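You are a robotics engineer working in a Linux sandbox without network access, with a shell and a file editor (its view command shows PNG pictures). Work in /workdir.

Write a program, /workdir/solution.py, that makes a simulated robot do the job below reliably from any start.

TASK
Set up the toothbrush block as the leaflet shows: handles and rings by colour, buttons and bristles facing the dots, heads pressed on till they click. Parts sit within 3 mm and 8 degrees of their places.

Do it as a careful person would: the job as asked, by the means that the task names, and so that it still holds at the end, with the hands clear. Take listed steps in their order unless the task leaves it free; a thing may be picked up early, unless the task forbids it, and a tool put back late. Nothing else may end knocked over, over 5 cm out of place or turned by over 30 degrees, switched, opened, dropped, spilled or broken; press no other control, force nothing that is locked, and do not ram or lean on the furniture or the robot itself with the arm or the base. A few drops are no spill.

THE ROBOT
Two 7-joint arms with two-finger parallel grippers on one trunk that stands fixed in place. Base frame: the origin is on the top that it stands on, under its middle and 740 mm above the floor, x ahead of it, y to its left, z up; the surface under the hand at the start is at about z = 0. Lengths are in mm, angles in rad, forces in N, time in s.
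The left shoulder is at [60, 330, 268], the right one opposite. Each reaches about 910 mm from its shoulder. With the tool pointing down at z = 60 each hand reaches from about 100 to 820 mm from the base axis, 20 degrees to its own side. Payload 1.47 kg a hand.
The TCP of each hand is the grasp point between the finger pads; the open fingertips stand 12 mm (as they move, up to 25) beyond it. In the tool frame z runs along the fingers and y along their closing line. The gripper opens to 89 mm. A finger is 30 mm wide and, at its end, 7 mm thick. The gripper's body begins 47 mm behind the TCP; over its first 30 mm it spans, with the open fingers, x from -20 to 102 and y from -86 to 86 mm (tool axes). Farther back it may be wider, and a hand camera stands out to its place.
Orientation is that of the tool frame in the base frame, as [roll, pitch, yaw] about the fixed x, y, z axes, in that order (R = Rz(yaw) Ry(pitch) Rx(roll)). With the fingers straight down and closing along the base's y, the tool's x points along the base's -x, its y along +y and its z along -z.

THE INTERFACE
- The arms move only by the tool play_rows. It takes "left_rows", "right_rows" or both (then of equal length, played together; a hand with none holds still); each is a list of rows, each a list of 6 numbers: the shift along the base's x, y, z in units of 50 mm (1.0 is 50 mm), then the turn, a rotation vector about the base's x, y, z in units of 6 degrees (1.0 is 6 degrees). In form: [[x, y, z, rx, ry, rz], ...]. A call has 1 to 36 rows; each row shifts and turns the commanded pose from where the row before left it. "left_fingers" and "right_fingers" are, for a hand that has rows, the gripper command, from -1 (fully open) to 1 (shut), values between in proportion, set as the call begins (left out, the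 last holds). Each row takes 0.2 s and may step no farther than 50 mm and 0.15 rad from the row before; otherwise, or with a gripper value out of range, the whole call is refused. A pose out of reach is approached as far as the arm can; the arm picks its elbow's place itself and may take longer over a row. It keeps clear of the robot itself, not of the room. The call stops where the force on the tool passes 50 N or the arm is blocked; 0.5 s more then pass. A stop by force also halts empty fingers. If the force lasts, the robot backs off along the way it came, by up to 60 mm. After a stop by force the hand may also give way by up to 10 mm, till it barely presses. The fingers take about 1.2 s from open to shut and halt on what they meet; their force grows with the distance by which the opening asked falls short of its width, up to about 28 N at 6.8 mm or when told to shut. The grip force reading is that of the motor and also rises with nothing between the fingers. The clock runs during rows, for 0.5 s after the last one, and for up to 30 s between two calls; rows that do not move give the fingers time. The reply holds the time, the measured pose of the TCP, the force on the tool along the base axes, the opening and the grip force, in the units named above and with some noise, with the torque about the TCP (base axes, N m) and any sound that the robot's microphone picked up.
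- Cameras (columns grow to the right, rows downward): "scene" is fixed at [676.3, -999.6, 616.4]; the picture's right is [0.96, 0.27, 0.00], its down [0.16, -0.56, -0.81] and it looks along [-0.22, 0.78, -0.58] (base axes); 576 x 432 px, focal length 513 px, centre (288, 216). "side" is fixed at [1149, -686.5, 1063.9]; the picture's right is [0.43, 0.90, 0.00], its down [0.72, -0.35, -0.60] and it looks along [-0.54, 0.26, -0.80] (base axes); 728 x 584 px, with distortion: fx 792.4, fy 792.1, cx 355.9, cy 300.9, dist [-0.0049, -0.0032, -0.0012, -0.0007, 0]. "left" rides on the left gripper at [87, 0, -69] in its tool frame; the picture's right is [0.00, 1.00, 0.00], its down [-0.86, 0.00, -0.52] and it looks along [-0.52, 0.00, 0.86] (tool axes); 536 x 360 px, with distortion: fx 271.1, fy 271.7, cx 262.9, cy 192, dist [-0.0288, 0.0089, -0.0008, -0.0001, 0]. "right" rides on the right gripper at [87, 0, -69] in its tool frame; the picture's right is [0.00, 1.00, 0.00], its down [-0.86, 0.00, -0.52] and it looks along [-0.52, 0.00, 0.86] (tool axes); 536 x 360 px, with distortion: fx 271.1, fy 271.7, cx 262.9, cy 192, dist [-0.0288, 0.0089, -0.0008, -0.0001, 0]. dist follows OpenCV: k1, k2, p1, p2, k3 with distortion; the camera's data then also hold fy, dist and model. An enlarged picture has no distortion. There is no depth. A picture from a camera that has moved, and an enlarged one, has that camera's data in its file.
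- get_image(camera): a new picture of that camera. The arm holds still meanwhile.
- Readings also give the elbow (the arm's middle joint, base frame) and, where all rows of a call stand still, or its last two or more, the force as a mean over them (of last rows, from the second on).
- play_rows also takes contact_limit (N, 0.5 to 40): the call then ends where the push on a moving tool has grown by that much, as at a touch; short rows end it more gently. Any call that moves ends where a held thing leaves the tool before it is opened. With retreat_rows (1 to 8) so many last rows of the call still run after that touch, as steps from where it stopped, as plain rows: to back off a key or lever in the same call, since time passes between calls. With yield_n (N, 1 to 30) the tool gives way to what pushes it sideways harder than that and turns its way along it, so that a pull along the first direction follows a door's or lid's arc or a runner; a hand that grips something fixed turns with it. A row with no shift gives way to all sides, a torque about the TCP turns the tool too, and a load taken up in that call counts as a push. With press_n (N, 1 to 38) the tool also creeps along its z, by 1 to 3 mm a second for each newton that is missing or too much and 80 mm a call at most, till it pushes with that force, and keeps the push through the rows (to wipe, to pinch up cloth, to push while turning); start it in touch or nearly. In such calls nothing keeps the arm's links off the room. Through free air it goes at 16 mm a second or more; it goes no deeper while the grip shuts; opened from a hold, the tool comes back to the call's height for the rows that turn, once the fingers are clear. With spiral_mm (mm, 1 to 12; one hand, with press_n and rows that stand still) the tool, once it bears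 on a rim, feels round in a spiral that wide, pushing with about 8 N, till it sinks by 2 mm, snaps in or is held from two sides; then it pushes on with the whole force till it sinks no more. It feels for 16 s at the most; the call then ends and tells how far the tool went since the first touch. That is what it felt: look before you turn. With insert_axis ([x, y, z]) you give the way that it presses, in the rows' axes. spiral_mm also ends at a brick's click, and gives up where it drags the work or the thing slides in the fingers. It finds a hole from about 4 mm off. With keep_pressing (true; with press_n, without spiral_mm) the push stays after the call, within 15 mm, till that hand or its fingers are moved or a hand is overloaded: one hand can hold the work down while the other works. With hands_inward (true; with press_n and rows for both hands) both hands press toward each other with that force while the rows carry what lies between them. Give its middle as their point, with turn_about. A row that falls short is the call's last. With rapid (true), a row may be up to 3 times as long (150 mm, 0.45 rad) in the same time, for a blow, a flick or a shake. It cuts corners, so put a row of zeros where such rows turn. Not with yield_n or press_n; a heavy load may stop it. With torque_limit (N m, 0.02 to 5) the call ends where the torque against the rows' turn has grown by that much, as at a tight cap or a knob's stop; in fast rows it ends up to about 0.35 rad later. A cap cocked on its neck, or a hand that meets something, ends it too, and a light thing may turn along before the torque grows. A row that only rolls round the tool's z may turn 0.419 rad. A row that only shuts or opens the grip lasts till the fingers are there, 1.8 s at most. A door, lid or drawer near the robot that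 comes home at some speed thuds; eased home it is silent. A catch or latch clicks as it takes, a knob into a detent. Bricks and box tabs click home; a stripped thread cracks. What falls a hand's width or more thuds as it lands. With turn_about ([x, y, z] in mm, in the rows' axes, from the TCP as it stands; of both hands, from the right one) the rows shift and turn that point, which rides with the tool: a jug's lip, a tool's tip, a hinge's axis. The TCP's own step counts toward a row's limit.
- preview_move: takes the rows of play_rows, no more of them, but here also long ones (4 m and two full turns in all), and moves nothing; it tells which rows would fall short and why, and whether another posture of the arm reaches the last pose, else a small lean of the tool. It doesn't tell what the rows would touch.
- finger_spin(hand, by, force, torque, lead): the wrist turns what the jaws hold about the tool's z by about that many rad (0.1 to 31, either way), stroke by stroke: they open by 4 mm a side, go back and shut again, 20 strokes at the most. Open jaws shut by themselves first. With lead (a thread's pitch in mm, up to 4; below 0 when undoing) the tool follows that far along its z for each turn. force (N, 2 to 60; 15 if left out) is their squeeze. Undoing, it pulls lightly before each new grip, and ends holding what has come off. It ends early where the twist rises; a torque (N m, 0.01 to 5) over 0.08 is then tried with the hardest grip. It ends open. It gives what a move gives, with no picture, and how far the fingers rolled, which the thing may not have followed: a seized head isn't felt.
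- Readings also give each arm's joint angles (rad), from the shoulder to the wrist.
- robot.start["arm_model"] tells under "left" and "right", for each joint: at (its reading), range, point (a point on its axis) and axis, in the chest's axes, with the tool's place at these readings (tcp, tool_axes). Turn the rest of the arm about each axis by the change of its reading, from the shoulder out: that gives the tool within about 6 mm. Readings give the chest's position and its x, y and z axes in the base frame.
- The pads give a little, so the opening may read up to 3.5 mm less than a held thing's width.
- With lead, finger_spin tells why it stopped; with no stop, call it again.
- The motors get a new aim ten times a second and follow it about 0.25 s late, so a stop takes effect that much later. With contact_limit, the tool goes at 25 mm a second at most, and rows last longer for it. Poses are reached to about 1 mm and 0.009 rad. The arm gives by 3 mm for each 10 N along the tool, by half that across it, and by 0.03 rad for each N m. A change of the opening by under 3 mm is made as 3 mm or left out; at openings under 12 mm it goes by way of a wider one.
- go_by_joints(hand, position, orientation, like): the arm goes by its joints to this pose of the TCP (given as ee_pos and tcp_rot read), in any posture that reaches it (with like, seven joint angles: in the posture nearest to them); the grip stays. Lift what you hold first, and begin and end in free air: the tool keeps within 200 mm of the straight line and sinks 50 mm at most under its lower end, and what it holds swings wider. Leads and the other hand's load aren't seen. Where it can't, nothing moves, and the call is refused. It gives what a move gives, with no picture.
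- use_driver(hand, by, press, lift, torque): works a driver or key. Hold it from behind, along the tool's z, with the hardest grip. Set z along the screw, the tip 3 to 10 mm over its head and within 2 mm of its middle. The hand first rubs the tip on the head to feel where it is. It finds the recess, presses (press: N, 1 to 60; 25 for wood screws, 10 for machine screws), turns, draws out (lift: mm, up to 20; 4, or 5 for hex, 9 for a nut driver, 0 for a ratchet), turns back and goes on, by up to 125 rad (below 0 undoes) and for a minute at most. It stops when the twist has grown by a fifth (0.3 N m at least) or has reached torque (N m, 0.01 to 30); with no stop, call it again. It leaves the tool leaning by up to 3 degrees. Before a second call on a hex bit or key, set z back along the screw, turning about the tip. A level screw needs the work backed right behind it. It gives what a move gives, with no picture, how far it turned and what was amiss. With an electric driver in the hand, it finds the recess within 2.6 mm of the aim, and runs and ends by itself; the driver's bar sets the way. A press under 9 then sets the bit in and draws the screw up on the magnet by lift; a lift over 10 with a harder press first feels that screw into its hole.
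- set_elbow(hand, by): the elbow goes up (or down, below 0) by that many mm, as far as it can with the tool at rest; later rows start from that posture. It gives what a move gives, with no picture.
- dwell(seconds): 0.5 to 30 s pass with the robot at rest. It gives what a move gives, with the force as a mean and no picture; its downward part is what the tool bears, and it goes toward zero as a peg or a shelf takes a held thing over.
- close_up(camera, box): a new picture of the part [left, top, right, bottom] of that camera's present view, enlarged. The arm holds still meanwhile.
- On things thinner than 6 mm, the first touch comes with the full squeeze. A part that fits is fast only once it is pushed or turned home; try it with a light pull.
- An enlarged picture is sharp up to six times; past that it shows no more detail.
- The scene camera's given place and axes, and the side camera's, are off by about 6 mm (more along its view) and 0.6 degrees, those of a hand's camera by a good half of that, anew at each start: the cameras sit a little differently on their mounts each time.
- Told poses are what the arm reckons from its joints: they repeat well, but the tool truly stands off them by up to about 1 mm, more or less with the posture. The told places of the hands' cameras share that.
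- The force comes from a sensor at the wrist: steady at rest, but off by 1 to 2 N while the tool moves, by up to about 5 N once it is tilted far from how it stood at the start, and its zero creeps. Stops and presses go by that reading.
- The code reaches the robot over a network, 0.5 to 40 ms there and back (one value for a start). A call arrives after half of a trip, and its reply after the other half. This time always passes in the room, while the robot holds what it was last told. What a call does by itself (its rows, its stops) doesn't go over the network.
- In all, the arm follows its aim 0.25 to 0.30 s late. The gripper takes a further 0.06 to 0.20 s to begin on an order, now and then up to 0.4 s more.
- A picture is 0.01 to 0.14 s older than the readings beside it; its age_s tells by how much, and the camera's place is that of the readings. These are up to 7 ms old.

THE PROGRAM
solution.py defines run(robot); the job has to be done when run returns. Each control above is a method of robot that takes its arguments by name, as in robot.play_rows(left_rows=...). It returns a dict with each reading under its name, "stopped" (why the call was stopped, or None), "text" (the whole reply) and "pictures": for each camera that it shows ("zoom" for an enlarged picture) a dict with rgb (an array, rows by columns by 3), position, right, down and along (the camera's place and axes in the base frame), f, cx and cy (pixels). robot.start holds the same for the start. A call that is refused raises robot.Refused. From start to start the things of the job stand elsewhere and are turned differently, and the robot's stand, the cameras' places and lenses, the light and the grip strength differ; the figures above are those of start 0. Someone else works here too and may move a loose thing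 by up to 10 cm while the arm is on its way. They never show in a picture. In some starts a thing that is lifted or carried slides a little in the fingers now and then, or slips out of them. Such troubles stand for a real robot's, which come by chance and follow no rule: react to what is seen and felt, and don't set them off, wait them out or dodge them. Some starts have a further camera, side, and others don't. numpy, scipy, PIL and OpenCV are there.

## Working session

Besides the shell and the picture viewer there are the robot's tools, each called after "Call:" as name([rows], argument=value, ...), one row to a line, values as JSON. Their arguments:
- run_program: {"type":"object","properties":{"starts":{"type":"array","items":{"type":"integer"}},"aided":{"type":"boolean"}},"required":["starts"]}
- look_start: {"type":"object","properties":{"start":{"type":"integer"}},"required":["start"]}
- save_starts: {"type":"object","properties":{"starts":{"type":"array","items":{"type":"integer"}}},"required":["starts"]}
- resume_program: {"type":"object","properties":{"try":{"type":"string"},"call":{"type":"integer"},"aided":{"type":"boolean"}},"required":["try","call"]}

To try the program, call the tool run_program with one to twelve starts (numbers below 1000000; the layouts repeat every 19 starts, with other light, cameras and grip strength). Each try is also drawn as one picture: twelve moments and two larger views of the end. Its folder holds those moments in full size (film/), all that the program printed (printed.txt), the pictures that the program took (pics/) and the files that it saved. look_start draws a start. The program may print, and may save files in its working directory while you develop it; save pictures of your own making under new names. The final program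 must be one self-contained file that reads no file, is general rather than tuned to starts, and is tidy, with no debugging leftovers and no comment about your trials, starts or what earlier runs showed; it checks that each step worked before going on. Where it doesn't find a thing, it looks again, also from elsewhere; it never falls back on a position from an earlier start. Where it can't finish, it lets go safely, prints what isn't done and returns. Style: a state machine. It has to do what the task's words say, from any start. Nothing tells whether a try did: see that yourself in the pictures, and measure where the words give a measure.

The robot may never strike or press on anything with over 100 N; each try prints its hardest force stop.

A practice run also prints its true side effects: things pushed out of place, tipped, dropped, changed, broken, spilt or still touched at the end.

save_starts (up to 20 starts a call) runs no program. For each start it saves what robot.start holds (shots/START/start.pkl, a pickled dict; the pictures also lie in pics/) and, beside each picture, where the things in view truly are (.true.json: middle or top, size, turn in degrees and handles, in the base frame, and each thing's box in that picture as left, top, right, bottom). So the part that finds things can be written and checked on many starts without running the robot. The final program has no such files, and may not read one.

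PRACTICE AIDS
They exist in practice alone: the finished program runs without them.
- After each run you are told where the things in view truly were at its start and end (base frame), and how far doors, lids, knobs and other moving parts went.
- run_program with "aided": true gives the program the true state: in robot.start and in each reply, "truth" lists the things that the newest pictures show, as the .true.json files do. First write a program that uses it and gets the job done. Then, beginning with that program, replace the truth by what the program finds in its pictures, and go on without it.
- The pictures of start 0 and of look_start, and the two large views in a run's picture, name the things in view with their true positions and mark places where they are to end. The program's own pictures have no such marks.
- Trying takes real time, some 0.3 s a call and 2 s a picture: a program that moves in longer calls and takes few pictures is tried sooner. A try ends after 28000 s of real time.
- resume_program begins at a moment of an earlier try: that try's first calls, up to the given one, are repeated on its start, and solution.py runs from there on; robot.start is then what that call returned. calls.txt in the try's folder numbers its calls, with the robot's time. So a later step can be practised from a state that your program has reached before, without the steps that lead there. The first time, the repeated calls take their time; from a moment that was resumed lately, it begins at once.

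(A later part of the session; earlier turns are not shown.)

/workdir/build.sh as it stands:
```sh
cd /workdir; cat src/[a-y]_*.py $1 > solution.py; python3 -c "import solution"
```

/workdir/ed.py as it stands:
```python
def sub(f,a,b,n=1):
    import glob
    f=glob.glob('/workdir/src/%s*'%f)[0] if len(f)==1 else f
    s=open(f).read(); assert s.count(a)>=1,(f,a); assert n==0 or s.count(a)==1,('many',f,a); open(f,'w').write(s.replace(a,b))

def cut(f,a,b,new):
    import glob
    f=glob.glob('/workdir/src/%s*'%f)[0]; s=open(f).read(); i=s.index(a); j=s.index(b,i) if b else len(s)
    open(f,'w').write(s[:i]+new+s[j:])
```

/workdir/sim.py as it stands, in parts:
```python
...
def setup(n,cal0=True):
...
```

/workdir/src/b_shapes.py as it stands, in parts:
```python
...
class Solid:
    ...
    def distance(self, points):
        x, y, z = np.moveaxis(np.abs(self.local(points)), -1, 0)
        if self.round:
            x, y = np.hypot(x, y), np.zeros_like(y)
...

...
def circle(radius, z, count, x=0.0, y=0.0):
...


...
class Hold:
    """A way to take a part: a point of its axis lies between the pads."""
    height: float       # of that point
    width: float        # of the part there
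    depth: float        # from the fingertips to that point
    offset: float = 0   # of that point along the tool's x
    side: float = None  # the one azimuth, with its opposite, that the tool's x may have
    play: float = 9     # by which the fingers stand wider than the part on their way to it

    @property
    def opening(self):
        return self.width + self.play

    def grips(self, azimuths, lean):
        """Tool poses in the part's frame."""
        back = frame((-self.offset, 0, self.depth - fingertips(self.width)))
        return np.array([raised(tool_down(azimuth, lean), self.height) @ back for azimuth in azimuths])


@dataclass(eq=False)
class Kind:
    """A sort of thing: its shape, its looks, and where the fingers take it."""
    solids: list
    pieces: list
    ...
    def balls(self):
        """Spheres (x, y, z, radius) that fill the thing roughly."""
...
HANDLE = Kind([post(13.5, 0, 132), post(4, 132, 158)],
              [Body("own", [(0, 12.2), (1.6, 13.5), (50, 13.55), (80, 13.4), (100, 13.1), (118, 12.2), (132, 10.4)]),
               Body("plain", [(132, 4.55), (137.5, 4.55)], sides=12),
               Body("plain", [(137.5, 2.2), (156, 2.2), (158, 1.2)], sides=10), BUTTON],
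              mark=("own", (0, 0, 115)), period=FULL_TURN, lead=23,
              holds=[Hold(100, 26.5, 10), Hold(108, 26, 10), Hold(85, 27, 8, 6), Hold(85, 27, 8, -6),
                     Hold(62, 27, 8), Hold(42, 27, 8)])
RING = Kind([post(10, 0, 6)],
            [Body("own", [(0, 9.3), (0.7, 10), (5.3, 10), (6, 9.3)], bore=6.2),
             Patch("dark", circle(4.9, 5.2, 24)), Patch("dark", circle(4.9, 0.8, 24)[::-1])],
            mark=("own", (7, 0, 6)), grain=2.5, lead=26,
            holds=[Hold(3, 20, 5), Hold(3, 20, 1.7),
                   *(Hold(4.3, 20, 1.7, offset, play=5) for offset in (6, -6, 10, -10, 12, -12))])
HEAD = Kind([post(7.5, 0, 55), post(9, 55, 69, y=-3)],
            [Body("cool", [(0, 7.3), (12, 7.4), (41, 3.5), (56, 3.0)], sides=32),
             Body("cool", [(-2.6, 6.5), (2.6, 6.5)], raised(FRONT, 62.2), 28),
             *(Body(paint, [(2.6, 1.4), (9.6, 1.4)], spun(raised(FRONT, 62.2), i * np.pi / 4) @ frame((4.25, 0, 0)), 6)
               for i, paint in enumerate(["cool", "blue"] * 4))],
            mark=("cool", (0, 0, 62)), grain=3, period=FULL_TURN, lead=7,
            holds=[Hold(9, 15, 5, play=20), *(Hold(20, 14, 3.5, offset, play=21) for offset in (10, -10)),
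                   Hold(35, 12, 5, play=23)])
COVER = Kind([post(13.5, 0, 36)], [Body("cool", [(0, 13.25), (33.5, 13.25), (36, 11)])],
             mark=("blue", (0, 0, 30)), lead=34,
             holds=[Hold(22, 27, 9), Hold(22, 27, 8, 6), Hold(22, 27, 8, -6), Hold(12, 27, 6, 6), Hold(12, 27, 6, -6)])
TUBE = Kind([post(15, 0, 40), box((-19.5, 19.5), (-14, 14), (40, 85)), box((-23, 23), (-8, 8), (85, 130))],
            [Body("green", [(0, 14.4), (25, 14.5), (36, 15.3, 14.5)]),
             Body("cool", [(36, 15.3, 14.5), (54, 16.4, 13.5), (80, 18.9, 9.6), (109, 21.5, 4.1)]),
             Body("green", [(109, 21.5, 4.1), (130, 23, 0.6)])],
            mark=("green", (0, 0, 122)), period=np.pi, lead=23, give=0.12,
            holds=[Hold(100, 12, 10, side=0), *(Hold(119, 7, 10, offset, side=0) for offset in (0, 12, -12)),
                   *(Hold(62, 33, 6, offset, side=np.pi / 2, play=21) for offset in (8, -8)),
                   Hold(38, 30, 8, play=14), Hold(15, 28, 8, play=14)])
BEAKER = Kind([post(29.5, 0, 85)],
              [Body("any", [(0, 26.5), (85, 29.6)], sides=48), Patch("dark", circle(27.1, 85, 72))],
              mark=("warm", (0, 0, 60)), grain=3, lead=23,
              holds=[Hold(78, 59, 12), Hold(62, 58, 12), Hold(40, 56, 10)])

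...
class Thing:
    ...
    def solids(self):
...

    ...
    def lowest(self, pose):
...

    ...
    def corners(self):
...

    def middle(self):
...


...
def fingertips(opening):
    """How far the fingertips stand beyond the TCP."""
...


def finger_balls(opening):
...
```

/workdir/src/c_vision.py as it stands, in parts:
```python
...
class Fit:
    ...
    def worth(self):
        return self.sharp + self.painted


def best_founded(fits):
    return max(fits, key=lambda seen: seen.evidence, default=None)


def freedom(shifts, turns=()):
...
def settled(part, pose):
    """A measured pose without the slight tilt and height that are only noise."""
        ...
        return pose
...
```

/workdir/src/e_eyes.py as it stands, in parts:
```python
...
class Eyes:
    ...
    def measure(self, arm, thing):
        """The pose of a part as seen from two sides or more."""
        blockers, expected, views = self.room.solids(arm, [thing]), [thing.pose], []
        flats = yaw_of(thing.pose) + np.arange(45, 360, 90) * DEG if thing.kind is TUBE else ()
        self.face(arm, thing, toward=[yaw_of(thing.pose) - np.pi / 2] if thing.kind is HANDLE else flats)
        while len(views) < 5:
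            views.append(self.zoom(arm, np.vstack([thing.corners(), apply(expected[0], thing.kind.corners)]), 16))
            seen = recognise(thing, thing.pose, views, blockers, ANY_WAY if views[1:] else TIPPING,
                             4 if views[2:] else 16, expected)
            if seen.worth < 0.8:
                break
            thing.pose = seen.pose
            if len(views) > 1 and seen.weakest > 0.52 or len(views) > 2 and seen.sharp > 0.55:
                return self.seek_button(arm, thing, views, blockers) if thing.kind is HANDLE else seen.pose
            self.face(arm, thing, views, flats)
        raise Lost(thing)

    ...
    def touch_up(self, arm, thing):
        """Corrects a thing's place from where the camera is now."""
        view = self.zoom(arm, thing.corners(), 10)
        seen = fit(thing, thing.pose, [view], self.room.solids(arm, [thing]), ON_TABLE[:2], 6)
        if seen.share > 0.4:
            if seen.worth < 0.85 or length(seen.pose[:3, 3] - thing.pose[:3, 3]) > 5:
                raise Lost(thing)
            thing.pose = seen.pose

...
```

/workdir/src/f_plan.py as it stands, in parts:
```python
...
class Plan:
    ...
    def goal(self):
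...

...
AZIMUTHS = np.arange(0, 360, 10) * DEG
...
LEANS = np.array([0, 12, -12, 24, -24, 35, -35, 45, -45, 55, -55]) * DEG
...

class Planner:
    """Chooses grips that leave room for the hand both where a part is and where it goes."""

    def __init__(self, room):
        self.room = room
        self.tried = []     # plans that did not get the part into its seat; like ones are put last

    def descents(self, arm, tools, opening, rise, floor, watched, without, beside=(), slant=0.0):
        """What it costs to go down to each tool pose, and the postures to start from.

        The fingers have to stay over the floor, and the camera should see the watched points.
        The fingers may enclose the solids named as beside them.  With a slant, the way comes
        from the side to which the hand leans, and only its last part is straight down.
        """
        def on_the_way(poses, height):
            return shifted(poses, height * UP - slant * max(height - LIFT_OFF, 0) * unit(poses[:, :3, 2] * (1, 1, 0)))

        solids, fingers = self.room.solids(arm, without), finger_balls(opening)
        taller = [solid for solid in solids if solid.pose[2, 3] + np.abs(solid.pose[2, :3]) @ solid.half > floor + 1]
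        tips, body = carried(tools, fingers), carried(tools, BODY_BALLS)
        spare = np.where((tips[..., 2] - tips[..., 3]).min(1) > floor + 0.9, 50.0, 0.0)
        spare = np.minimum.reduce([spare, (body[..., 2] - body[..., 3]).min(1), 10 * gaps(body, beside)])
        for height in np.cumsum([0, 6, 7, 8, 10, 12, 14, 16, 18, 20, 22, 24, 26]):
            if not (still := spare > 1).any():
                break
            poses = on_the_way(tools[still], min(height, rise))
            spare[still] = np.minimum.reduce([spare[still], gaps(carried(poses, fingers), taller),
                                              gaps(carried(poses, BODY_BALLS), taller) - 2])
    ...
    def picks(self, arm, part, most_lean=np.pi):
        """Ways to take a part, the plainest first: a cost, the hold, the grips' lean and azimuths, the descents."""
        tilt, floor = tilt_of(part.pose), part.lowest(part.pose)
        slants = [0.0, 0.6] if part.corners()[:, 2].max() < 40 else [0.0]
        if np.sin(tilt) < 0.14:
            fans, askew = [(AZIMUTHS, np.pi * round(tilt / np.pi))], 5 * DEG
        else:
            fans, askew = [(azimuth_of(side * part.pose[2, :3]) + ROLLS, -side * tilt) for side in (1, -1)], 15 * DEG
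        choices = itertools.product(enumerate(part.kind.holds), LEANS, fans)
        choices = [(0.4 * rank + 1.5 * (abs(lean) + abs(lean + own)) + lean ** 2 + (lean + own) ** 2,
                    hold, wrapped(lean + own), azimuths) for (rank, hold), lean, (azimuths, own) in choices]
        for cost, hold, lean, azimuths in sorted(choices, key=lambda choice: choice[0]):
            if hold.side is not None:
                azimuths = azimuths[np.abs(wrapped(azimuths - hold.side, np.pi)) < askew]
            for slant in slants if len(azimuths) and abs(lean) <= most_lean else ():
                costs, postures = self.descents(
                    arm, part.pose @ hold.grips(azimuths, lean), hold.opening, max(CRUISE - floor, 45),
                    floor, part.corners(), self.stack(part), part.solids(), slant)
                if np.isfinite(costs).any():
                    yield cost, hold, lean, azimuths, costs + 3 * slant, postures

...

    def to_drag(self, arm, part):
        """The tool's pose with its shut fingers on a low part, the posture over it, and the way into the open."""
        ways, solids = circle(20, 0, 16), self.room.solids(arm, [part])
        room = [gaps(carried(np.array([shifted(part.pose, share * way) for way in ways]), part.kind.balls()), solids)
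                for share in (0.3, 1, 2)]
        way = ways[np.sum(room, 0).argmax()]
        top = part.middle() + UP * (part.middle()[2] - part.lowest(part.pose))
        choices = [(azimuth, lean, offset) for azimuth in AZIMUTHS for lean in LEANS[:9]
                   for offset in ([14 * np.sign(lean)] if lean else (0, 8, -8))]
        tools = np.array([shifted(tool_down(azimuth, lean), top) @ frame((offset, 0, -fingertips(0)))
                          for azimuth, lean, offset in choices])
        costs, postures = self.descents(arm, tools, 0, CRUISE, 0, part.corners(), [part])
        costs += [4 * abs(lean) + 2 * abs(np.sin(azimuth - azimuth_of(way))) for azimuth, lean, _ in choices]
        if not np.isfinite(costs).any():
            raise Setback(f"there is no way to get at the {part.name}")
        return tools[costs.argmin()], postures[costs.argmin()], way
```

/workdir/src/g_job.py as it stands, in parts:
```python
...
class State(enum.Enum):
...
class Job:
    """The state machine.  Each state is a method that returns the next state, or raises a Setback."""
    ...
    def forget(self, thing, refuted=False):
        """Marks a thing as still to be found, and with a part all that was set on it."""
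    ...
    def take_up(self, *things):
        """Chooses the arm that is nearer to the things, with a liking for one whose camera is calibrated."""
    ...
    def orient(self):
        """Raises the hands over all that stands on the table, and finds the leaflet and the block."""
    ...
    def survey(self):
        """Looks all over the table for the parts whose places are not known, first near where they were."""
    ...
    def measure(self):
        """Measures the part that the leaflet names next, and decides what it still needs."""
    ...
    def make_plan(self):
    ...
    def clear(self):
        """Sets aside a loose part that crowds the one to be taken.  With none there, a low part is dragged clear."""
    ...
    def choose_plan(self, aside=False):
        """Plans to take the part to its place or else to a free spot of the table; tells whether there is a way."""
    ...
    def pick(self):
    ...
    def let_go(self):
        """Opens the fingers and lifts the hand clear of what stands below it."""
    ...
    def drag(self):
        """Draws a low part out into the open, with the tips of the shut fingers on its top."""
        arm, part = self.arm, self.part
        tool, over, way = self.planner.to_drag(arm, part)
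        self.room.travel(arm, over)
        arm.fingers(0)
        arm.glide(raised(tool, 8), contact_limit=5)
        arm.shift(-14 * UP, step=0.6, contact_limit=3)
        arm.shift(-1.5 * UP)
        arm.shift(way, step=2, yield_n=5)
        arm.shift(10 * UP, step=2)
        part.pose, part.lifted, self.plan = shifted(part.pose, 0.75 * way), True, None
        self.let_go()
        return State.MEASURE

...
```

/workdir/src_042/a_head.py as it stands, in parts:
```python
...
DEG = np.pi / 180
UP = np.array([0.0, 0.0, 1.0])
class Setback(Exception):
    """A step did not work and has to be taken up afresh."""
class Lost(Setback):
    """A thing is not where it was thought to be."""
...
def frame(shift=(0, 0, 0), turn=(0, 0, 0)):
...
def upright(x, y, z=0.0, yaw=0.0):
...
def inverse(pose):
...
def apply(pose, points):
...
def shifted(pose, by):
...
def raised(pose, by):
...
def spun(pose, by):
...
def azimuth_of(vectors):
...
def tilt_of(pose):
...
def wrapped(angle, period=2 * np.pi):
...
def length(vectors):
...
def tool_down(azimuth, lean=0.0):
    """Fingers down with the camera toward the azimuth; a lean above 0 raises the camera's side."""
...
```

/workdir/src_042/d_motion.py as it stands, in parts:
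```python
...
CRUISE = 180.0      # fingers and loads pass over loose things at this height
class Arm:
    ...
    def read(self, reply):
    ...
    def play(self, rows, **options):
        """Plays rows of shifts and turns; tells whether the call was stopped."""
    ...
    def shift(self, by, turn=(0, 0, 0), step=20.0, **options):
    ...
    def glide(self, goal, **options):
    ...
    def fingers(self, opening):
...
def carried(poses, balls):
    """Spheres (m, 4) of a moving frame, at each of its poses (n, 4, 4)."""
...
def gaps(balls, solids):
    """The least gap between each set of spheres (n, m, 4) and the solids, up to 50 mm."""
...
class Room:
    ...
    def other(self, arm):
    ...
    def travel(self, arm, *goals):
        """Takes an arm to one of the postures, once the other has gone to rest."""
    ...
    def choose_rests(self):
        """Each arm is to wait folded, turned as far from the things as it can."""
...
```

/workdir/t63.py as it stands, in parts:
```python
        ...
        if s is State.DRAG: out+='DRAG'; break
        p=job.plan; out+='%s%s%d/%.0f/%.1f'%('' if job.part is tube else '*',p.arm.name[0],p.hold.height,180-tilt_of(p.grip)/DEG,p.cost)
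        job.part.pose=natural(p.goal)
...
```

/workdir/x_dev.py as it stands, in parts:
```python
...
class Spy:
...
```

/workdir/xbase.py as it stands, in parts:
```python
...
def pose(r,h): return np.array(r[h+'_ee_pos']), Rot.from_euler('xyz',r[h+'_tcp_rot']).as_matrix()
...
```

View /workdir/pics/m.png

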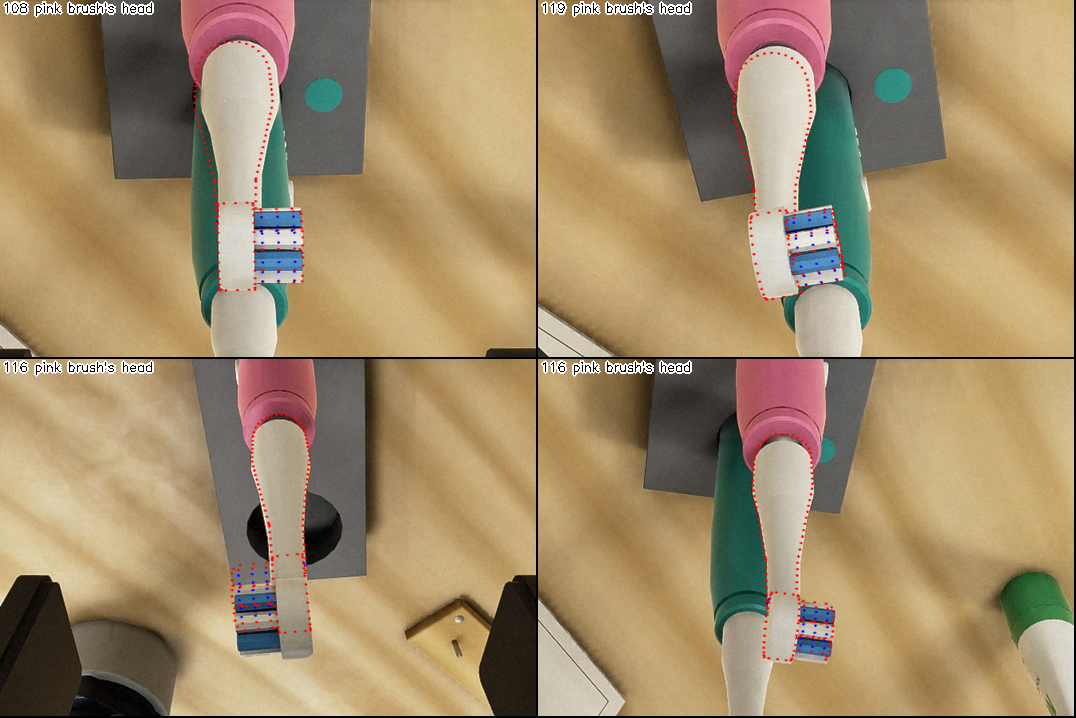

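```bash
cd /workdir && cat > e.py <<'E'
from ed import *
sub('c',"""        return self.sharp + self.painted
""","""        return self.sharp + self.painted

    @property
    def empty(self):
        \"\"\"Whether neither edges nor colours show the thing there.\"\"\"
        return self.worth < 0.8 and self.sharp < 0.35
""")
sub('e',"            if seen.worth < 0.8:\n","            if seen.empty:\n")
sub('e',"if seen.worth < 0.85 or","if seen.empty or")
E
python3 e.py; cat > t66.py <<'E'
exec(open('sim.py').read().split("if __name__")[0])
PROF={HEAD:([0,12,41,56,56.1,69],[7.3,7.4,3.5,3,5,5],26),HANDLE:([0,100,132,132.1,158],[13.5,13.1,10.4,3,2],64),COVER:([0,36],[13.25,13.25],20),
      TUBE:([0,36,80,130],[14.5,14.5,9.6,1],55),BEAKER:([0,85],[26.5,29.6],38),RING:([0,6],[10,10],3)}
def ground(xy,S):
    z=np.zeros(len(xy))
    for s in S:
        top=s.pose[2,3]+s.half[2]; ins=s.distance(np.c_[xy,np.full(len(xy),top-.5)])<0; z[ins]=np.maximum(z[ins],top)
    return z
def rest(k,c,az,S,rng):
    if k is RING: return upright(*c,ground(np.array([c]),S)[0])
    ss=np.linspace(0,k.height,40); r=np.interp(ss,*PROF[k][:2]); sc=PROF[k][2]; d=np.array([np.cos(az),np.sin(az)])
    g=ground(c+(ss-sc)[:,None]*d,S); bs=np.linspace(-.9,.9,181)
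    zc=(g+r*np.sqrt(1+bs[:,None]**2)-bs[:,None]*(ss-sc)).max(1); i=(zc+.01*abs(bs)).argmin()
    P=frame((*c,zc[i]),(0,0,az+np.pi/2))@frame(turn=(np.pi/2-np.arctan(bs[i]),0,0))@frame(-UP*sc)
    return spun(P,12.5*DEG if k is TUBE else rng.choice([1,-1])*np.pi/2)
def sample(job,part,rng):
    S=job.room.solids(job.arms[0],[part]); low=job.block.solids()+job.rack.solids()[:1]; k=part.kind
    a,b=part.pose[:2,3],part.goal()[:2,3]
    pts=k.edges[::7,0]
    pen=lambda P:min(s.distance(apply(P,pts)).min() for s in S if s.distance(P[:3,3])<200) if any(s.distance(P[:3,3])<200 for s in S) else 50
    while True:
        c=a+(b-a)*rng.choice([0,rng.uniform(0,1),1])+rng.normal(0,30,2); az=rng.uniform(0,6.283)
        P=rest(k,c,az,low,rng)
        if pen(P)<-1.5: continue
        if k is not TUBE and rng.random()<.5 and (k is RING or abs(P[2,2])<.07):
            for _ in range(50):
                Q=shifted(P,2*np.array([-np.sin(az),np.cos(az),0]))
                if pen(Q)<-1 or ground(apply(Q,UP*PROF[k][2])[None,:2],low)[0]!=ground(c[None],low)[0]: break
                P=Q
        return P
def cases(idx,N,seed=0):
    for m in range(N):
        rng=np.random.default_rng(1000*idx+m+seed); job=setup(m%19); P=job.parts; i=idx+(m//19)%2*(idx<8)
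        if P[i].pose is None: continue
        for p in P[:i]: p.pose=p.goal(); p.done=True
        P[i].pose=sample(job,P[i],rng); job.room.choose_rests(); job.part=P[i]; job.take_up(P[i],job.block)
        yield m,job,P[i]
if __name__=='__main__':
  for idx in map(int,sys.argv[2:]):
    bad=[]; t=time.time()
    for m,job,part in cases(idx,int(sys.argv[1])):
        if not any(any(job.planner.picks(a,part)) for a in (job.arm,job.room.other(job.arm))):
            near=sorted((round(gaps(carried(part.pose[None],part.kind.balls()),o.solids())[0]),o.name[-6:]) for o in job.room.things if o is not part)
            bad.append('%d:b%s t%.0f %s'%(m,apply(inverse(job.block.pose),part.middle()).round().astype(int).tolist(),tilt_of(part.pose)/DEG,[x for x in near if x[0]<25]))
    print(part.name,len(bad),'%ds'%(time.time()-t),*bad,sep='\n  ',flush=True)
E
(OMP_NUM_THREADS=1 timeout 570 python3 t66.py 57 4 0 8 > s1.txt 2>&1 & OMP_NUM_THREADS=1 timeout 570 python3 t66.py 57 6 2 9 > s2.txt 2>&1; wait; cat s1.txt s2.txt)
```

```text
teal brush's head
  23
  83s
  2:b[-68, 134, 12] t82 [(-3, 'rack')]
  3:b[-79, 11, 36] t92 [(-4, 'block'), (0, 'handle'), (1, 'handle')]
  4:b[37, 51, 6] t92 [(-2, 'block')]
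  5:b[-70, -6, 36] t92 [(-4, 'block'), (8, 'handle'), (9, 'handle')]
  9:b[-229, 51, 14] t98 [(-3, 'rack')]
  14:b[-57, 230, 6] t92 [(1, 'rack')]
  15:b[-27, 255, 6] t92 [(4, 'rack')]
  19:b[-9, -40, 34] t98 [(-3, 'block'), (3, 'handle')]
  28:b[-8, 2, 36] t92 [(-4, 'block'), (7, 'handle')]
  32:b[-48, 49, 6] t92 [(-3, 'block')]
  35:b[-68, -41, 34] t98 [(-4, 'block'), (9, 'handle')]
  38:b[-58, 2, 36] t92 [(-4, 'block'), (0, 'handle'), (19, 'handle')]
  39:b[199, 125, 14] t98 [(-4, 'rack'), (17, 's head')]
  41:b[-69, 37, 34] t98 [(-4, 'block'), (10, 'handle'), (13, 'handle')]
  42:b[167, 68, 6] t92 [(-1, 'rack'), (11, 'block')]
  43:b[27, -187, 6] t92 [(0, 'rack')]
  45:b[45, 161, 6] t92 [(1, 'rack'), (20, 'beaker')]
  48:b[16, -68, 6] t92 [(17, 'block')]
  49:b[-131, 16, 34] t98 [(-3, 'block'), (12, 'handle')]
  51:b[259, -13, 16] t92 [(-4, 'rack'), (-1, 's head')]
  52:b[-100, 34, 35] t96 [(-4, 'block'), (10, 'handle')]
  54:b[158, -106, 6] t92 [(1, 'rack')]
  55:b[41, -249, 16] t93 [(-2, 'rack'), (17, 's head')]
teal handle
  4
  89s
  3:b[-58, -185, 13] t91 []
  22:b[-83, -149, 13] t91 []
  29:b[-356, 247, 13] t91 []
  56:b[-29, 62, 13] t91 [(-1, 'block')]
tube
  0
  75s
teal brush's cover
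  15
  99s
  6:b[220, 95, 13] t90 [(0, 'beaker')]
  7:b[199, 352, 13] t90 [(13, 'rack')]
  19:b[-78, 25, 43] t90 [(0, 'block'), (2, 'handle'), (18, 'handle')]
  23:b[-49, 24, 43] t90 [(-1, 'handle'), (0, 'block'), (23, 'handle')]
  24:b[332, -298, 13] t90 []
  25:b[-62, 63, 13] t90 [(4, 'block')]
  27:b[-117, 191, 13] t90 [(-1, 'beaker')]
  36:b[4, -16, 43] t90 [(0, 'block'), (16, 'handle')]
  37:b[-51, 24, 43] t90 [(0, 'block'), (0, 'handle'), (21, 'handle')]
  38:b[142, 170, 13] t90 [(2, 'eaflet')]
  43:b[-41, -59, 13] t90 [(2, 'block')]
  46:b[-87, 23, 43] t90 [(-2, 'handle'), (0, 'block'), (24, 'handle')]
  48:b[-84, -34, 43] t90 [(0, 'block'), (10, 'handle')]
  49:b[-375, -190, 13] t90 []
  56:b[-69, 26, 43] t90 [(0, 'block'), (10, 'handle'), (11, 'handle')]
teal ring
  8
  90s
  1:b[370, 104, 3] t0 []
  6:b[-114, -34, 33] t0 [(-7, 'block'), (14, 'handle')]
  8:b[-106, -33, 33] t0 [(-7, 'block'), (11, 'handle')]
  14:b[-109, 52, 3] t0 [(0, 'block')]
  25:b[-31, -22, 33] t0 [(-7, 'block'), (-1, 'handle')]
  30:b[-114, 197, 3] t0 [(-1, 'beaker')]
  40:b[-84, 57, 3] t0 [(5, 'block')]
  41:b[-107, -53, 3] t0 [(1, 'block')]
beaker
  2
  82s
  19:b[79, 1, 58] t88 [(-2, 'block'), (5, 'tube')]
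  45:b[93, 78, 28] t88 [(4, 'block')]
```

```bash
cd /workdir && cat > e.py <<'E'
from ed import *
sub('b',"""    play: float = 9     # by which the fingers stand wider than the part on their way to it
""","""    play: float = 9     # by which the fingers stand wider than the part on their way to it
    spin: float = None  # of the tool about its z, for a hold that only serves to move a part that lies
""")
sub('b',"""        back = frame((-self.offset, 0, self.depth - fingertips(self.width)))
""","""        back = frame(turn=UP * (self.spin or 0)) @ frame((-self.offset, 0, self.depth - fingertips(self.width)))
""")
sub('b',"""

@dataclass(eq=False)
class Kind:""","""

def either_way(height, width, depth, *offsets, **options):
    return [Hold(height, width, depth, sign * offset, **options) for offset in offsets for sign in (1, -1)]


@dataclass(eq=False)
class Kind:""")
sub('b',"""Hold(85, 27, 8, 6), Hold(85, 27, 8, -6),
                     Hold(62, 27, 8), Hold(42, 27, 8)])""","""*either_way(85, 27, 8, 6), Hold(62, 27, 8),
                     Hold(42, 27, 8), Hold(14, 27, 8, spin=0), Hold(124, 25, 6, spin=0)])""")
sub('b',"""Hold(3, 20, 1.7),
                   *(Hold(4.3, 20, 1.7, offset, play=5) for offset in (6, -6, 10, -10, 12, -12))])""","""Hold(3, 20, 1.7), *either_way(4.3, 20, 1.7, 6, 10, 12, play=5)])""")
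cut('b',"            holds=[Hold(9, 15, 5, play=20)","COVER = Kind","""            holds=[Hold(9, 15, 5, play=20), *either_way(20, 14, 3.5, 10, play=21), Hold(35, 12, 5, play=23),
                   *(Hold(height, width, 3, spin=0, play=7) for height, width in ((25, 14), (41, 11), (56, 12))),
                   *either_way(7, 15, 3, 10, spin=0, play=6), *either_way(62, 12, 3, 11, spin=0, play=10),
                   *either_way(34.4, 69, 2.5, 4, 11, spin=np.pi / 2)])
""")
cut('b',"             holds=[Hold(22, 27, 9)","TUBE = Kind","""             holds=[Hold(22, 27, 9), *either_way(22, 27, 8, 6), *either_way(12, 27, 6, 6),
                    *either_way(18, 27, 4, 12, spin=0, play=5), *either_way(18, 36, 7, 7, spin=np.pi / 2, play=7)])
""")
cut('b',"            holds=[Hold(100, 12, 10","BEAKER = Kind","""            holds=[Hold(100, 12, 10, side=0), Hold(119, 7, 10, side=0), *either_way(119, 7, 10, 12, side=0),
                   *either_way(62, 33, 6, 8, side=np.pi / 2, play=21),
                   Hold(38, 30, 8, spin=0), Hold(15, 28, 8, spin=0)])
""")
sub('b',"Hold(40, 56, 10)])","Hold(40, 56, 10), Hold(14, 55, 8, spin=0)])")
sub('f',"""                    hold, wrapped(lean + own), azimuths) for (rank, hold), lean, (azimuths, own) in choices]
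""","""                    hold, wrapped(lean + own), azimuths) for (rank, hold), lean, (azimuths, own) in choices
                   if hold.spin is None or abs(np.cos(lean + own)) < (0.18 if hold.spin else 0.5)]
""")
E
python3 e.py
(OMP_NUM_THREADS=1 timeout 570 python3 t66.py 57 4 0 > s1.txt 2>&1 & OMP_NUM_THREADS=1 timeout 570 python3 t66.py 57 6 9 > s2.txt 2>&1; wait; cat s1.txt s2.txt)
```

```text
teal brush's head
  7
  82s
  3:b[-79, 11, 36] t92 [(-4, 'block'), (0, 'handle'), (1, 'handle')]
  4:b[37, 51, 6] t92 [(-2, 'block')]
  5:b[-70, -6, 36] t92 [(-4, 'block'), (8, 'handle'), (9, 'handle')]
  32:b[-48, 49, 6] t92 [(-3, 'block')]
  35:b[-68, -41, 34] t98 [(-4, 'block'), (9, 'handle')]
  38:b[-58, 2, 36] t92 [(-4, 'block'), (0, 'handle'), (19, 'handle')]
  45:b[45, 161, 6] t92 [(1, 'rack'), (20, 'beaker')]
teal handle
  3
  88s
  3:b[-58, -185, 13] t91 []
  22:b[-83, -149, 13] t91 []
  29:b[-356, 247, 13] t91 []
teal brush's cover
  9
  102s
  19:b[-78, 25, 43] t90 [(0, 'block'), (2, 'handle'), (18, 'handle')]
  23:b[-49, 24, 43] t90 [(-1, 'handle'), (0, 'block'), (23, 'handle')]
  24:b[332, -298, 13] t90 []
  37:b[-51, 24, 43] t90 [(0, 'block'), (0, 'handle'), (21, 'handle')]
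  38:b[142, 170, 13] t90 [(2, 'eaflet')]
  43:b[-41, -59, 13] t90 [(2, 'block')]
  46:b[-87, 23, 43] t90 [(-2, 'handle'), (0, 'block'), (24, 'handle')]
  49:b[-375, -190, 13] t90 []
  56:b[-69, 26, 43] t90 [(0, 'block'), (10, 'handle'), (11, 'handle')]
beaker
  1
  81s
  45:b[93, 78, 28] t88 [(4, 'block')]
```

```bash
cd /workdir && cat > x_exp.py <<'E'

def run(robot):
    job=Job(Spy(robot)); P=job.parts; job.parts=[P[2],P[3],P[4],P[5],P[6],P[7],P[8],P[0],P[1],P[9]]
    job.orient(); job.survey()
    def meas(part):
        part.pose=settled(part,job.eyes.measure(job.take_up(part),part)); return part.middle()
    def drag(part,way,lean,mode,at):
        arm=job.arm; a=part.middle(); top=apply(part.pose,UP*at); top[2]=part.corners()[:,2].max()
        tools=np.array([shifted(tool_down(azimuth_of(way)+k,lean*DEG*np.cos(k)),top)@frame((14*np.sign(lean)*np.cos(k),0,-fingertips(0))) for k in (0,np.pi)])
        costs,post=job.planner.descents(arm,tools,0,CRUISE,0,part.corners(),[part])
        if not np.isfinite(costs).any(): print('RES no way'); return
        i=costs.argmin(); job.room.travel(arm,post[i]); arm.fingers(0); arm.glide(raised(tools[i],8),contact_limit=5)
        arm.shift(-20*UP,step=.6,contact_limit=3); z=arm.pose[2,3]
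        if mode<0: arm.shift(mode*UP); arm.play(np.zeros((3,6))); F=arm.reply[arm.name+'_wrist_force']; arm.shift(way,step=2)
        else: arm.play(np.zeros((5,6)),press_n=mode,keep_pressing=True); F=arm.reply[arm.name+'_wrist_force']; arm.shift(way,step=2,press_n=mode)
        G=arm.reply[arm.name+'_wrist_force']
        arm.shift(10*UP,step=2); part.pose=shifted(part.pose,.5*way); job.plan=None; job.let_go(); b=meas(part)
        print('RES',part.name,'lean',lean,'mode',mode,'way',way.round(),'moved',(b-a).round(1),'z',z,F,G)
    def tryit(*a):
        try: drag(*a)
        except Setback as e: print('RES',e); job.let_go()
    try:
        ring=P[2]; meas(ring); w=np.array([15.,0,0])
        for k,(lean,mode) in enumerate([(0,-1.5),(0,-3),(0,6),(24,-1.5),(24,6)]): tryit(ring,w*(-1)**k,lean,mode,3)
        for part,at in ((P[4],12),(P[8],30)):
            meas(part); job.part=part; job.choose_plan(aside=True); job.pick(); arm=job.arm; job.room.travel(arm,job.plan.over_goal)
            arm.shift(np.zeros(3),arm.pose[:3,1]*35*DEG*(1 if arm.pose[2,0]>=0 else -1)*-1); arm.shift(-UP*(part.lowest(arm.pose@arm.load_pose)-6)); arm.fingers(89) ; job.let_go(); job.forget(part); job.survey(); meas(part)
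            print('RES lies',tilt_of(part.pose)/DEG)
            for k,(ang,mode) in enumerate([(0,-1.5),(180,-1.5),(0,6),(90,-1.5),(270,6)]):
                az=azimuth_of(part.pose[:3,2])+ang*DEG; tryit(part,15*np.array([np.cos(az),np.sin(az),0]),0,mode,at)
    except BaseException: print(traceback.format_exc())
    print(' '*3000)
E
sh build.sh "x_dev.py x_exp.py"
```

```text
(no output)
```

Call:
run_program(starts=[0], aided=true)

```text
start 0: the program ran to its end; ended at 934 s after 373 calls; force stops 0; side effects: none; picture: runs/044_start0/film.png
truly, at the start (base frame, mm): toothbrush block middle [425.0, -259.0, 15.0], turned -46.0 degrees; teal toothbrush handle middle [275.0, -232.0, 79.0], turned -19.0 degrees; teal marker ring middle [673.0, -488.0, 3.0], turned -168.0 degrees; brush cover middle [617.0, -299.0, 18.0], turned -72.0 degrees; pink toothbrush handle middle [178.0, -194.0, 79.0], turned -92.0 degrees; pink marker ring middle [703.0, -529.0, 3.0], turned 134.0 degrees; brush cover middle [749.0, -458.0, 18.0], turned 25.0 degrees; rinsing beaker middle [318.0, -379.0, 43.0], turned -4.0 degrees; mint toothpaste tube middle [442.0, -113.0, 65.0], turned -166.0 degrees; brush head middle [505.0, -421.0, 44.0], turned -75.0 degrees; brush head middle [541.0, -457.0, 44.0], turned -10.0 degrees; leaflet middle [599.0, -25.0, 133.0], turned -46.0 degrees
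truly, at the end (base frame, mm): toothbrush block middle [425.0, -259.0, 15.0], turned -46.0 degrees; teal toothbrush handle middle [275.0, -232.0, 79.0], turned -19.0 degrees; teal marker ring middle [701.0, -488.0, 3.0], turned -169.0 degrees; brush cover middle [617.0, -299.0, 18.0], turned -72.0 degrees; pink toothbrush handle middle [178.0, -194.0, 79.0], turned -92.0 degrees; pink marker ring middle [703.0, -529.0, 3.0], turned 134.0 degrees; brush cover middle [749.0, -458.0, 18.0], turned 25.0 degrees; rinsing beaker middle [318.0, -379.0, 43.0], turned -4.0 degrees; mint toothpaste tube middle [341.0, 6.0, 12.0], turned 136.0 degrees; brush head middle [505.0, -421.0, 44.0], turned -75.0 degrees; brush head middle [616.0, -379.0, 7.0], turned 91.0 degrees; leaflet middle [599.0, -25.0, 133.0], turned -46.0 degrees
```

```bash
cd /workdir && grep -A8 -E "^Traceback" runs/044_start0/printed.txt; grep -E "^RES" runs/044_start0/printed.txt
```

```text
RES teal ring lean 0 mode -1.5 way [15.  0.  0.] moved [14.2 -0.1  0. ] z 30.5 [0.6, 0.3, 2.7] [-0.7, 0.2, 4.0]
RES teal ring lean 0 mode -3 way [-15.  -0.  -0.] moved [-16.2   0.1   0. ] z 30.6 [-0.4, 1.0, 3.9] [1.6, 0.3, 3.6]
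RES teal ring lean 0 mode 6 way [15.  0.  0.] moved [14.  -0.3  0. ] z 30.5 [-1.0, 1.0, 6.0] [-1.4, 0.2, 6.2]
RES no way
RES teal ring lean 24 mode 6 way [15.  0.  0.] moved [15.  1.  0.] z 33.8 [-1.1, 0.2, 5.5] [-0.9, 0.2, 4.2]
RES lies 90.3442936015708
RES teal brush's head lean 0 mode -1.5 way [-15.   0.   0.] moved [-2.2  0.5 -0.2] z 38.3 [-0.6, -0.1, 2.3] [2.1, -0.1, 3.8]
RES teal brush's head lean 0 mode -1.5 way [15. -0.  0.] moved [4.1 0.4 0.3] z 38.2 [-1.6, -0.3, 6.3] [-3.2, -0.1, 4.9]
RES teal brush's head lean 0 mode 6 way [-15.   0.   0.] moved [-1.8  0.6  0. ] z 38.3 [-0.4, 0.4, 3.4] [3.8, -0.3, 5.0]
RES teal brush's head lean 0 mode -1.5 way [ -0. -15.   0.] moved [-1.3  4.7 -0.8] z 38.2 [-0.6, 0.3, 2.0] [0.0, 1.3, 4.3]
RES teal brush's head lean 0 mode 6 way [ 0. 15.  0.] moved [0.6 5.3 0.4] z 38.3 [-2.4, -0.9, 4.9] [-1.9, -2.2, 7.0]
RES lies 95.93081491108511
RES tube lean 0 mode -1.5 way [10. 11.  0.] moved [ 9.1 12.4 -0.3] z 53.7 [-0.4, -0.9, 3.2] [-0.5, -1.0, 2.9]
RES tube lean 0 mode -1.5 way [-10. -11.   0.] moved [-10.3 -10.    0.2] z 53.3 [0.2, -0.2, 1.8] [0.8, 0.6, 2.2]
RES tube lean 0 mode 6 way [10. 11.  0.] moved [ 9.9 13.8 -0.2] z 53.7 [-1.0, -2.1, 5.6] [-1.2, -1.7, 5.1]
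RES tube lean 0 mode -1.5 way [-11.  10.   0.] moved [-4.   5.5  0.4] z 53.3 [-0.4, -1.1, 2.3] [0.9, -0.6, 1.8]
RES tube lean 0 mode 6 way [ 11. -10.   0.] moved [ 6.  -6.   0.1] z 52.9 [-1.5, 0.0, 4.4] [-1.7, 0.2, 5.2]
```

```bash
cd /workdir && for r in runs/0[1234]*; do grep -q "^DROP" $r/printed.txt 2>/dev/null && continue; grep -H -B3 -A1 "left the tool" $r/printed.txt 2>/dev/null | grep -E "left the tool|thud|: the .* not where|grasp" | sed -e 's/runs\///' -e 's/\/printed.txt.//' -e 's/F \[[^]]*\]//' -e 's/stopped.*hand): the held thing//' -e 's/is not where.*//' | cut -c1-130; done
```

```text
012_start0    #442 move {'contact_limit': 4} [261.3, -83.5, 51.4]  w 0.0  left the tool 
012_start0    #622 pick  [400.2, -243.3, 172.5]  w 9.6  left the tool 
014_start0    #208 move  [703.7, -530.1, 183.6]  w 0.0  left the tool {'heard': 'thud'}
014_start0PICK: the right hand did not get to its goal ( left the tool; the commanded pose is now the measured one)
016_start3    #764 move {'contact_limit': 8} [326.7, 204.7, 201.9]  w 0.0  left the tool 
016_start3PLACE: the left hand did not get to its goal ( left the tool; the commanded pose is now the measured one)
024_start16    #91 grasp  [145.4, -158.0, 114.7]  w 26.4  
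024_start16    #93 move  [145.1, -157.2, 269.6]  w 0.0  left the tool {'heard': 'thud'}
024_start16PICK: the pink handle 
027_start28    #465 grasp  [685.4, 350.6, 132.3]  w 8.4  
027_start28    #468 <genexpr>  [624.9, 325.9, 326.6]  w 0.0  left the tool {'heard': 'thud'}
027_start28PLACE: the tube 
027_start28    #528 grasp  [659.5, 266.6, 31.4]  w 34.0  
027_start28    #533 move {'contact_limit': 8} [615.2, 309.4, 95.1]  w 2.8  left the tool 
027_start28PLACE: the left hand did not get to its goal ( left the tool; the commanded pose is now the measured one)
029_start28    #214 grasp  [145.1, 59.3, 38.8]  w 14.4  
029_start28    #217 <genexpr>  [286.5, 123.5, 220.7]  w 0.0  left the tool {'heard': 'thud'}
029_start28PLACE: the teal brush's head 
029_start28    #271 grasp  [325.7, 63.3, 28.7]  w 14.4  
029_start28    #273 move  [324.6, 63.1, 155.6]  w 0.0  left the tool 
029_start28PICK: the teal brush's head 
030_start46    #61 grasp  [209.1, -255.6, 113.7]  w 26.9  
030_start46    #63 move  [210.0, -254.3, 274.7]  w 0.0  left the tool {'heard': 'thud'}
030_start46PICK: the teal handle 
036_start118    #119 grasp  [422.7, 324.2, 113.6]  w 26.8  
036_start118    #122 <genexpr>  [442.4, 233.3, 296.9]  w 0.0  left the tool {'heard': 'thud'}
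036_start118PLACE: the teal handle 
043_start130    #145 grasp  [480.0, -521.9, 25.6]  w 20.5  
043_start130    #148 <genexpr>  [480.1, -369.6, 218.6]  w 0.0  left the tool {'heard': 'thud'}
043_start130PLACE: the teal ring 
043_start130    #351 grasp  [507.1, -421.2, 37.5]  w 14.8  
043_start130    #353 move  [505.6, -420.4, 209.4]  w 7.2  {'heard': 'thud'}
043_start130    #354 <genexpr>  [505.8, -420.4, 209.2]  w 0.0  left the tool 
043_start130PLACE: the pink brush's head 
043_start136    #312 grasp  [210.4, -55.1, 38.2]  w 14.0  
043_start136    #315 <genexpr>  [325.3, 132.6, 225.5]  w 0.0  left the tool {'heard': 'thud'}
043_start136PLACE: the pink brush's head 
043_start136    #603 grasp  [156.8, 43.2, 86.6]  w 58.5  
043_start136    #605 move  [157.1, 43.4, 217.2]  w 8.6  left the tool 
043_start136PICK: the beaker 
043_start138    #442 grasp  [694.9, -368.9, 36.8]  w 26.4  
043_start138    #444 move  [694.4, -368.7, 72.4]  w 0.0  left the tool 
043_start138PICK: the pink brush's cover 
043_start140    #214 grasp  [129.1, 46.0, 26.7]  w 18.7  
043_start140    #218 <genexpr>  [376.6, 242.5, 220.8]  w 0.0  left the tool {'heard': 'thud'}
043_start140PLACE: the teal ring 
```

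```bash
cd /workdir && cat > e.py <<'E'
from ed import *
cut('f','    def to_drag(',None,'''    def ways_out(self, arm, part, in_vain):
        """The shifts that would bring a part into the open and into easy reach, the best one first."""
        ways, solids = circle(25, 0, 16), standing_over(self.room.solids(arm, [part]), part.lowest(part.pose) + 2)
        worth = sum(gaps(carried(np.array([shifted(part.pose, share * way) for way in ways]), part.kind.balls()),
                         solids) for share in (0.2, 0.5, 1))
        worth -= 0.2 * np.abs(length((part.middle() + ways - arm.chain.shoulder)[:, :2]) - 450)
        worth -= 10 * sum(length(ways - way) < 15 for way in in_vain)
        return ways[np.argsort(-worth)][:8]

    def to_drag(self, arm, part):
        """The tool's pose with its shut fingers on a low part, the posture over it, and the way to draw it."""
        in_vain = [way for start, way in self.drags if length(start - part.middle()) < 5]
        skin = apply(part.pose, part.kind.edges[:, 0])
        tops = apply(part.pose, np.outer(np.roll((0.25, 0.6, 0.85), -len(in_vain)), part.kind.height * UP))
        tops[:, 2] = [skin[length((skin - top)[:, :2]) < 12, 2].max() for top in tops]
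        choices = [(rank, azimuth, lean, offset) for rank in range(3) for azimuth in AZIMUTHS[::2]
                   for lean in LEANS[:9] for offset in ([14 * np.sign(lean)] if lean else (0, 8, -8))]
        tools = np.array([shifted(tool_down(azimuth, lean), tops[rank]) @ frame((offset, 0, -fingertips(0)))
                          for rank, azimuth, lean, offset in choices])
        starts, postures = self.descents(arm, tools, 0, CRUISE, 0, part.corners(), [part])
        starts += [2 * rank + 4 * abs(lean) for rank, _, lean, _ in choices]
        for way in self.ways_out(arm, part, in_vain):
            costs = starts + self.descents(arm, shifted(tools, way), 0, CRUISE, 0, part.corners(), [part])[0]
            if np.isfinite(costs).any():
                self.drags.append((part.middle(), way))
                return tools[costs.argmin()], postures[costs.argmin()], way
        raise Setback(f"there is no way to get at the {part.name}")
''')
sub('f',"""like ones are put last
""","""like ones are put last
        self.drags = []     # from where, and which way, parts have been dragged
""")
sub('f',"""        solids, fingers = self.room.solids(arm, without), finger_balls(opening)
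        taller = [solid for solid in solids if solid.pose[2, 3] + np.abs(solid.pose[2, :3]) @ solid.half > floor + 1]
""","""        taller, fingers = standing_over(self.room.solids(arm, without), floor + 1), finger_balls(opening)
""")
sub('f',"""class Planner:""","""def standing_over(solids, level):
    return [solid for solid in solids if solid.pose[2, 3] + np.abs(solid.pose[2, :3]) @ solid.half > level]


class Planner:""")
sub('g',"""        arm.shift(-14 * UP, step=0.6, contact_limit=3)
""","""        if not arm.shift(-16 * UP, step=0.6, contact_limit=3):
            raise Lost(part)
""")
sub('g',"0.75 * way","0.5 * way")
E
python3 e.py; cat > t67.py <<'E'
src=open('t66.py').read(); exec(src[:src.rindex("if __name__")])
W={4:[3,4,5,32,35,38,45,2,9,14,51],0:[3,22,29],6:[19,23,24,37,38,43,46,49,56,6,25],2:[1,6,8,14,25,30,40,41],9:[45]}
for idx in map(int,sys.argv[1:]):
  for m in W[idx]:
    rng=np.random.default_rng(1000*idx+m); job=setup(m%19); P=job.parts; i=idx+(m//19)%2*(idx<8)
    for p in P[:i]: p.pose=p.goal(); p.done=True
    part=P[i]; part.pose=sample(job,part,rng); job.room.choose_rests(); t=time.time(); out=''
    job.eyes.measure=lambda arm,t:t.pose; B=inverse(job.block.pose); out=str(apply(B,part.middle()).round())+str(part.middle().round())
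    try:
      for k in range(7):
        job.part=part; job.take_up(part,job.block); s=job.make_plan()
        if s is State.CLEAR: s=job.clear()
        if s is State.DRAG:
            tool,over,way=job.planner.to_drag(job.arm,part); out+='D%.0f/%.0f '%(180-tilt_of(tool)/DEG,azimuth_of(B[:3,:3]@way)/DEG); part.pose=shifted(part.pose,.6*way); continue
        p=job.plan; out+='%s%s%d/%.0f/%.1f'%('' if job.part is part else '*',p.arm.name[0],p.hold.height,180-tilt_of(p.grip)/DEG,p.cost)
        job.part.pose=p.goal; job.planner.tried.append(p)
        if p.base: out+=' ok'; break
        out+='>' if tilt_of(p.goal)<1 else '_'
    except Setback as e: out+=str(e)
    print(idx,m,out,'%ds'%(time.time()-t),flush=True)
E
(OMP_NUM_THREADS=1 timeout 570 python3 t67.py 4 0 9 > s1.txt 2>&1 & OMP_NUM_THREADS=1 timeout 570 python3 t67.py 6 2 > s2.txt 2>&1; wait; cat s1.txt s2.txt)
```

```text
4 3 [-79.  11.  36.][359. 251.  36.]there is no way to get at the teal brush's head 1s
4 4 [37. 51.  6.][301. 120.   6.]D0/92 l7/68/14.4_l20/37/8.1 ok 102s
4 5 [-70.  -6.  36.][ 252. -357.   36.]D35/-96 r62/80/17.6_r20/37/7.9 ok 22s
4 32 [-48.  49.   6.][ 331. -148.    6.]there is no way to get at the pink brush's head 3s
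4 35 [-68. -41.  34.][ 352. -221.   34.]D35/-77 l20/86/13.7_r20/43/15.3>r9/0/0.9 ok 28s
4 38 [-58.   2.  36.][ 386. -216.   36.]D45/125 D45/80 D45/102 *r100/0/5.8>l9/92/12.9_r20/68/10.4_r20/37/7.7 ok 52s
4 45 [ 45. 161.   6.][216. 213.   6.]*l78/24/7.4>l20/104/16.7_l20/37/12.7>l9/0/1.3 ok 42s
4 2 [-68. 134.  12.][ 411. -326.   12.]r7/70/13.4_r20/37/6.6 ok 56s
4 9 [-229.   51.   14.][199.  75.  14.]l7/98/15.7_l20/43/8.6 ok 22s
4 14 [-57. 230.   6.][ 440. -362.    6.]r62/92/15.8_r20/37/8.0 ok 34s
4 51 [259. -13.  16.][ 509. -406.   16.]r7/92/16.0_r20/37/7.5 ok 31s
0 3 [ -58. -185.   13.][169. 305.  13.]D35/78 D35/78 l85/56/11.5 ok 12s
0 22 [ -83. -149.   13.][212. 315.  13.]D24/168 l14/91/16.0_l85/56/6.6 ok 24s
0 29 [-356.  247.   13.][ 55. -43.  13.]D0/-31 D0/-31 r14/91/17.6_r85/56/11.8>r100/0/1.0 ok 24s
9 45 [93. 78. 28.][195. 307.  28.]D35/96 l62/53/9.9 ok 3s
6 19 [-78.  25.  43.][ 388. -186.   43.]D45/80 D35/57 r18/114/24.6_r22/55/5.1 ok 7s
6 23 [-49.  24.  43.][391. 128.  43.]D45/114 l18/90/14.8_l22/55/5.6 ok 30s
6 24 [ 332. -298.   13.][ 747. -321.   13.]D45/151 r12/114/17.2_r22/55/5.2 ok 45s
6 37 [-51.  24.  43.][ 237. -198.   43.]D35/97 r18/90/14.1_r22/55/5.8 ok 12s
6 38 [142. 170.  13.][ 645. -243.   13.]D0/-100 r12/66/12.6_r22/45/5.8 ok 39s
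6 43 [-41. -59.  13.][ 308. -378.   13.]D35/-96 r18/66/13.8_r22/55/6.7 ok 28s
6 46 [-87.  23.  43.][ 488. -323.   43.]D45/70 r18/78/20.0_r22/55/5.7 ok 28s
6 49 [-375. -190.   13.][ 707. -212.   13.]D24/152 r18/90/14.7_r22/55/5.4 ok 47s
6 56 [-69.  26.  43.][ 219. -198.   43.]D35/97 r18/90/15.4_r22/55/6.2 ok 16s
6 6 [220.  95.  13.][ 571. -289.   13.]r18/90/15.1_r22/55/5.2 ok 20s
6 25 [-62.  63.  13.][368. -90.  13.]r18/90/16.0_r22/55/5.8 ok 10s
2 1 [370. 104.   3.][ 110. -271.    3.]there is no way to get at the teal ring 3s
2 6 [-114.  -34.   33.][ 260. -111.   33.]D24/-163 r4/24/5.6 ok 5s
2 8 [-106.  -33.   33.][ 536. -289.   33.]D45/-88 r4/12/3.7 ok 3s
2 14 [-109.   52.    3.][ 441. -177.    3.]there is no way to get at the teal ring 3s
2 25 [-31. -22.  33.][ 322. -168.   33.]there is no way to get at the pink ring 3s
2 30 [-114.  197.    3.][ 295. -431.    3.]*r78/0/5.8>r3/0/1.4 ok 9s
2 40 [-84.  57.   3.][ 427. -249.    3.]D0/101 r4/0/2.7 ok 3s
2 41 [-107.  -53.    3.][310. 301.   3.]there is no way to get at the teal ring 3s
```

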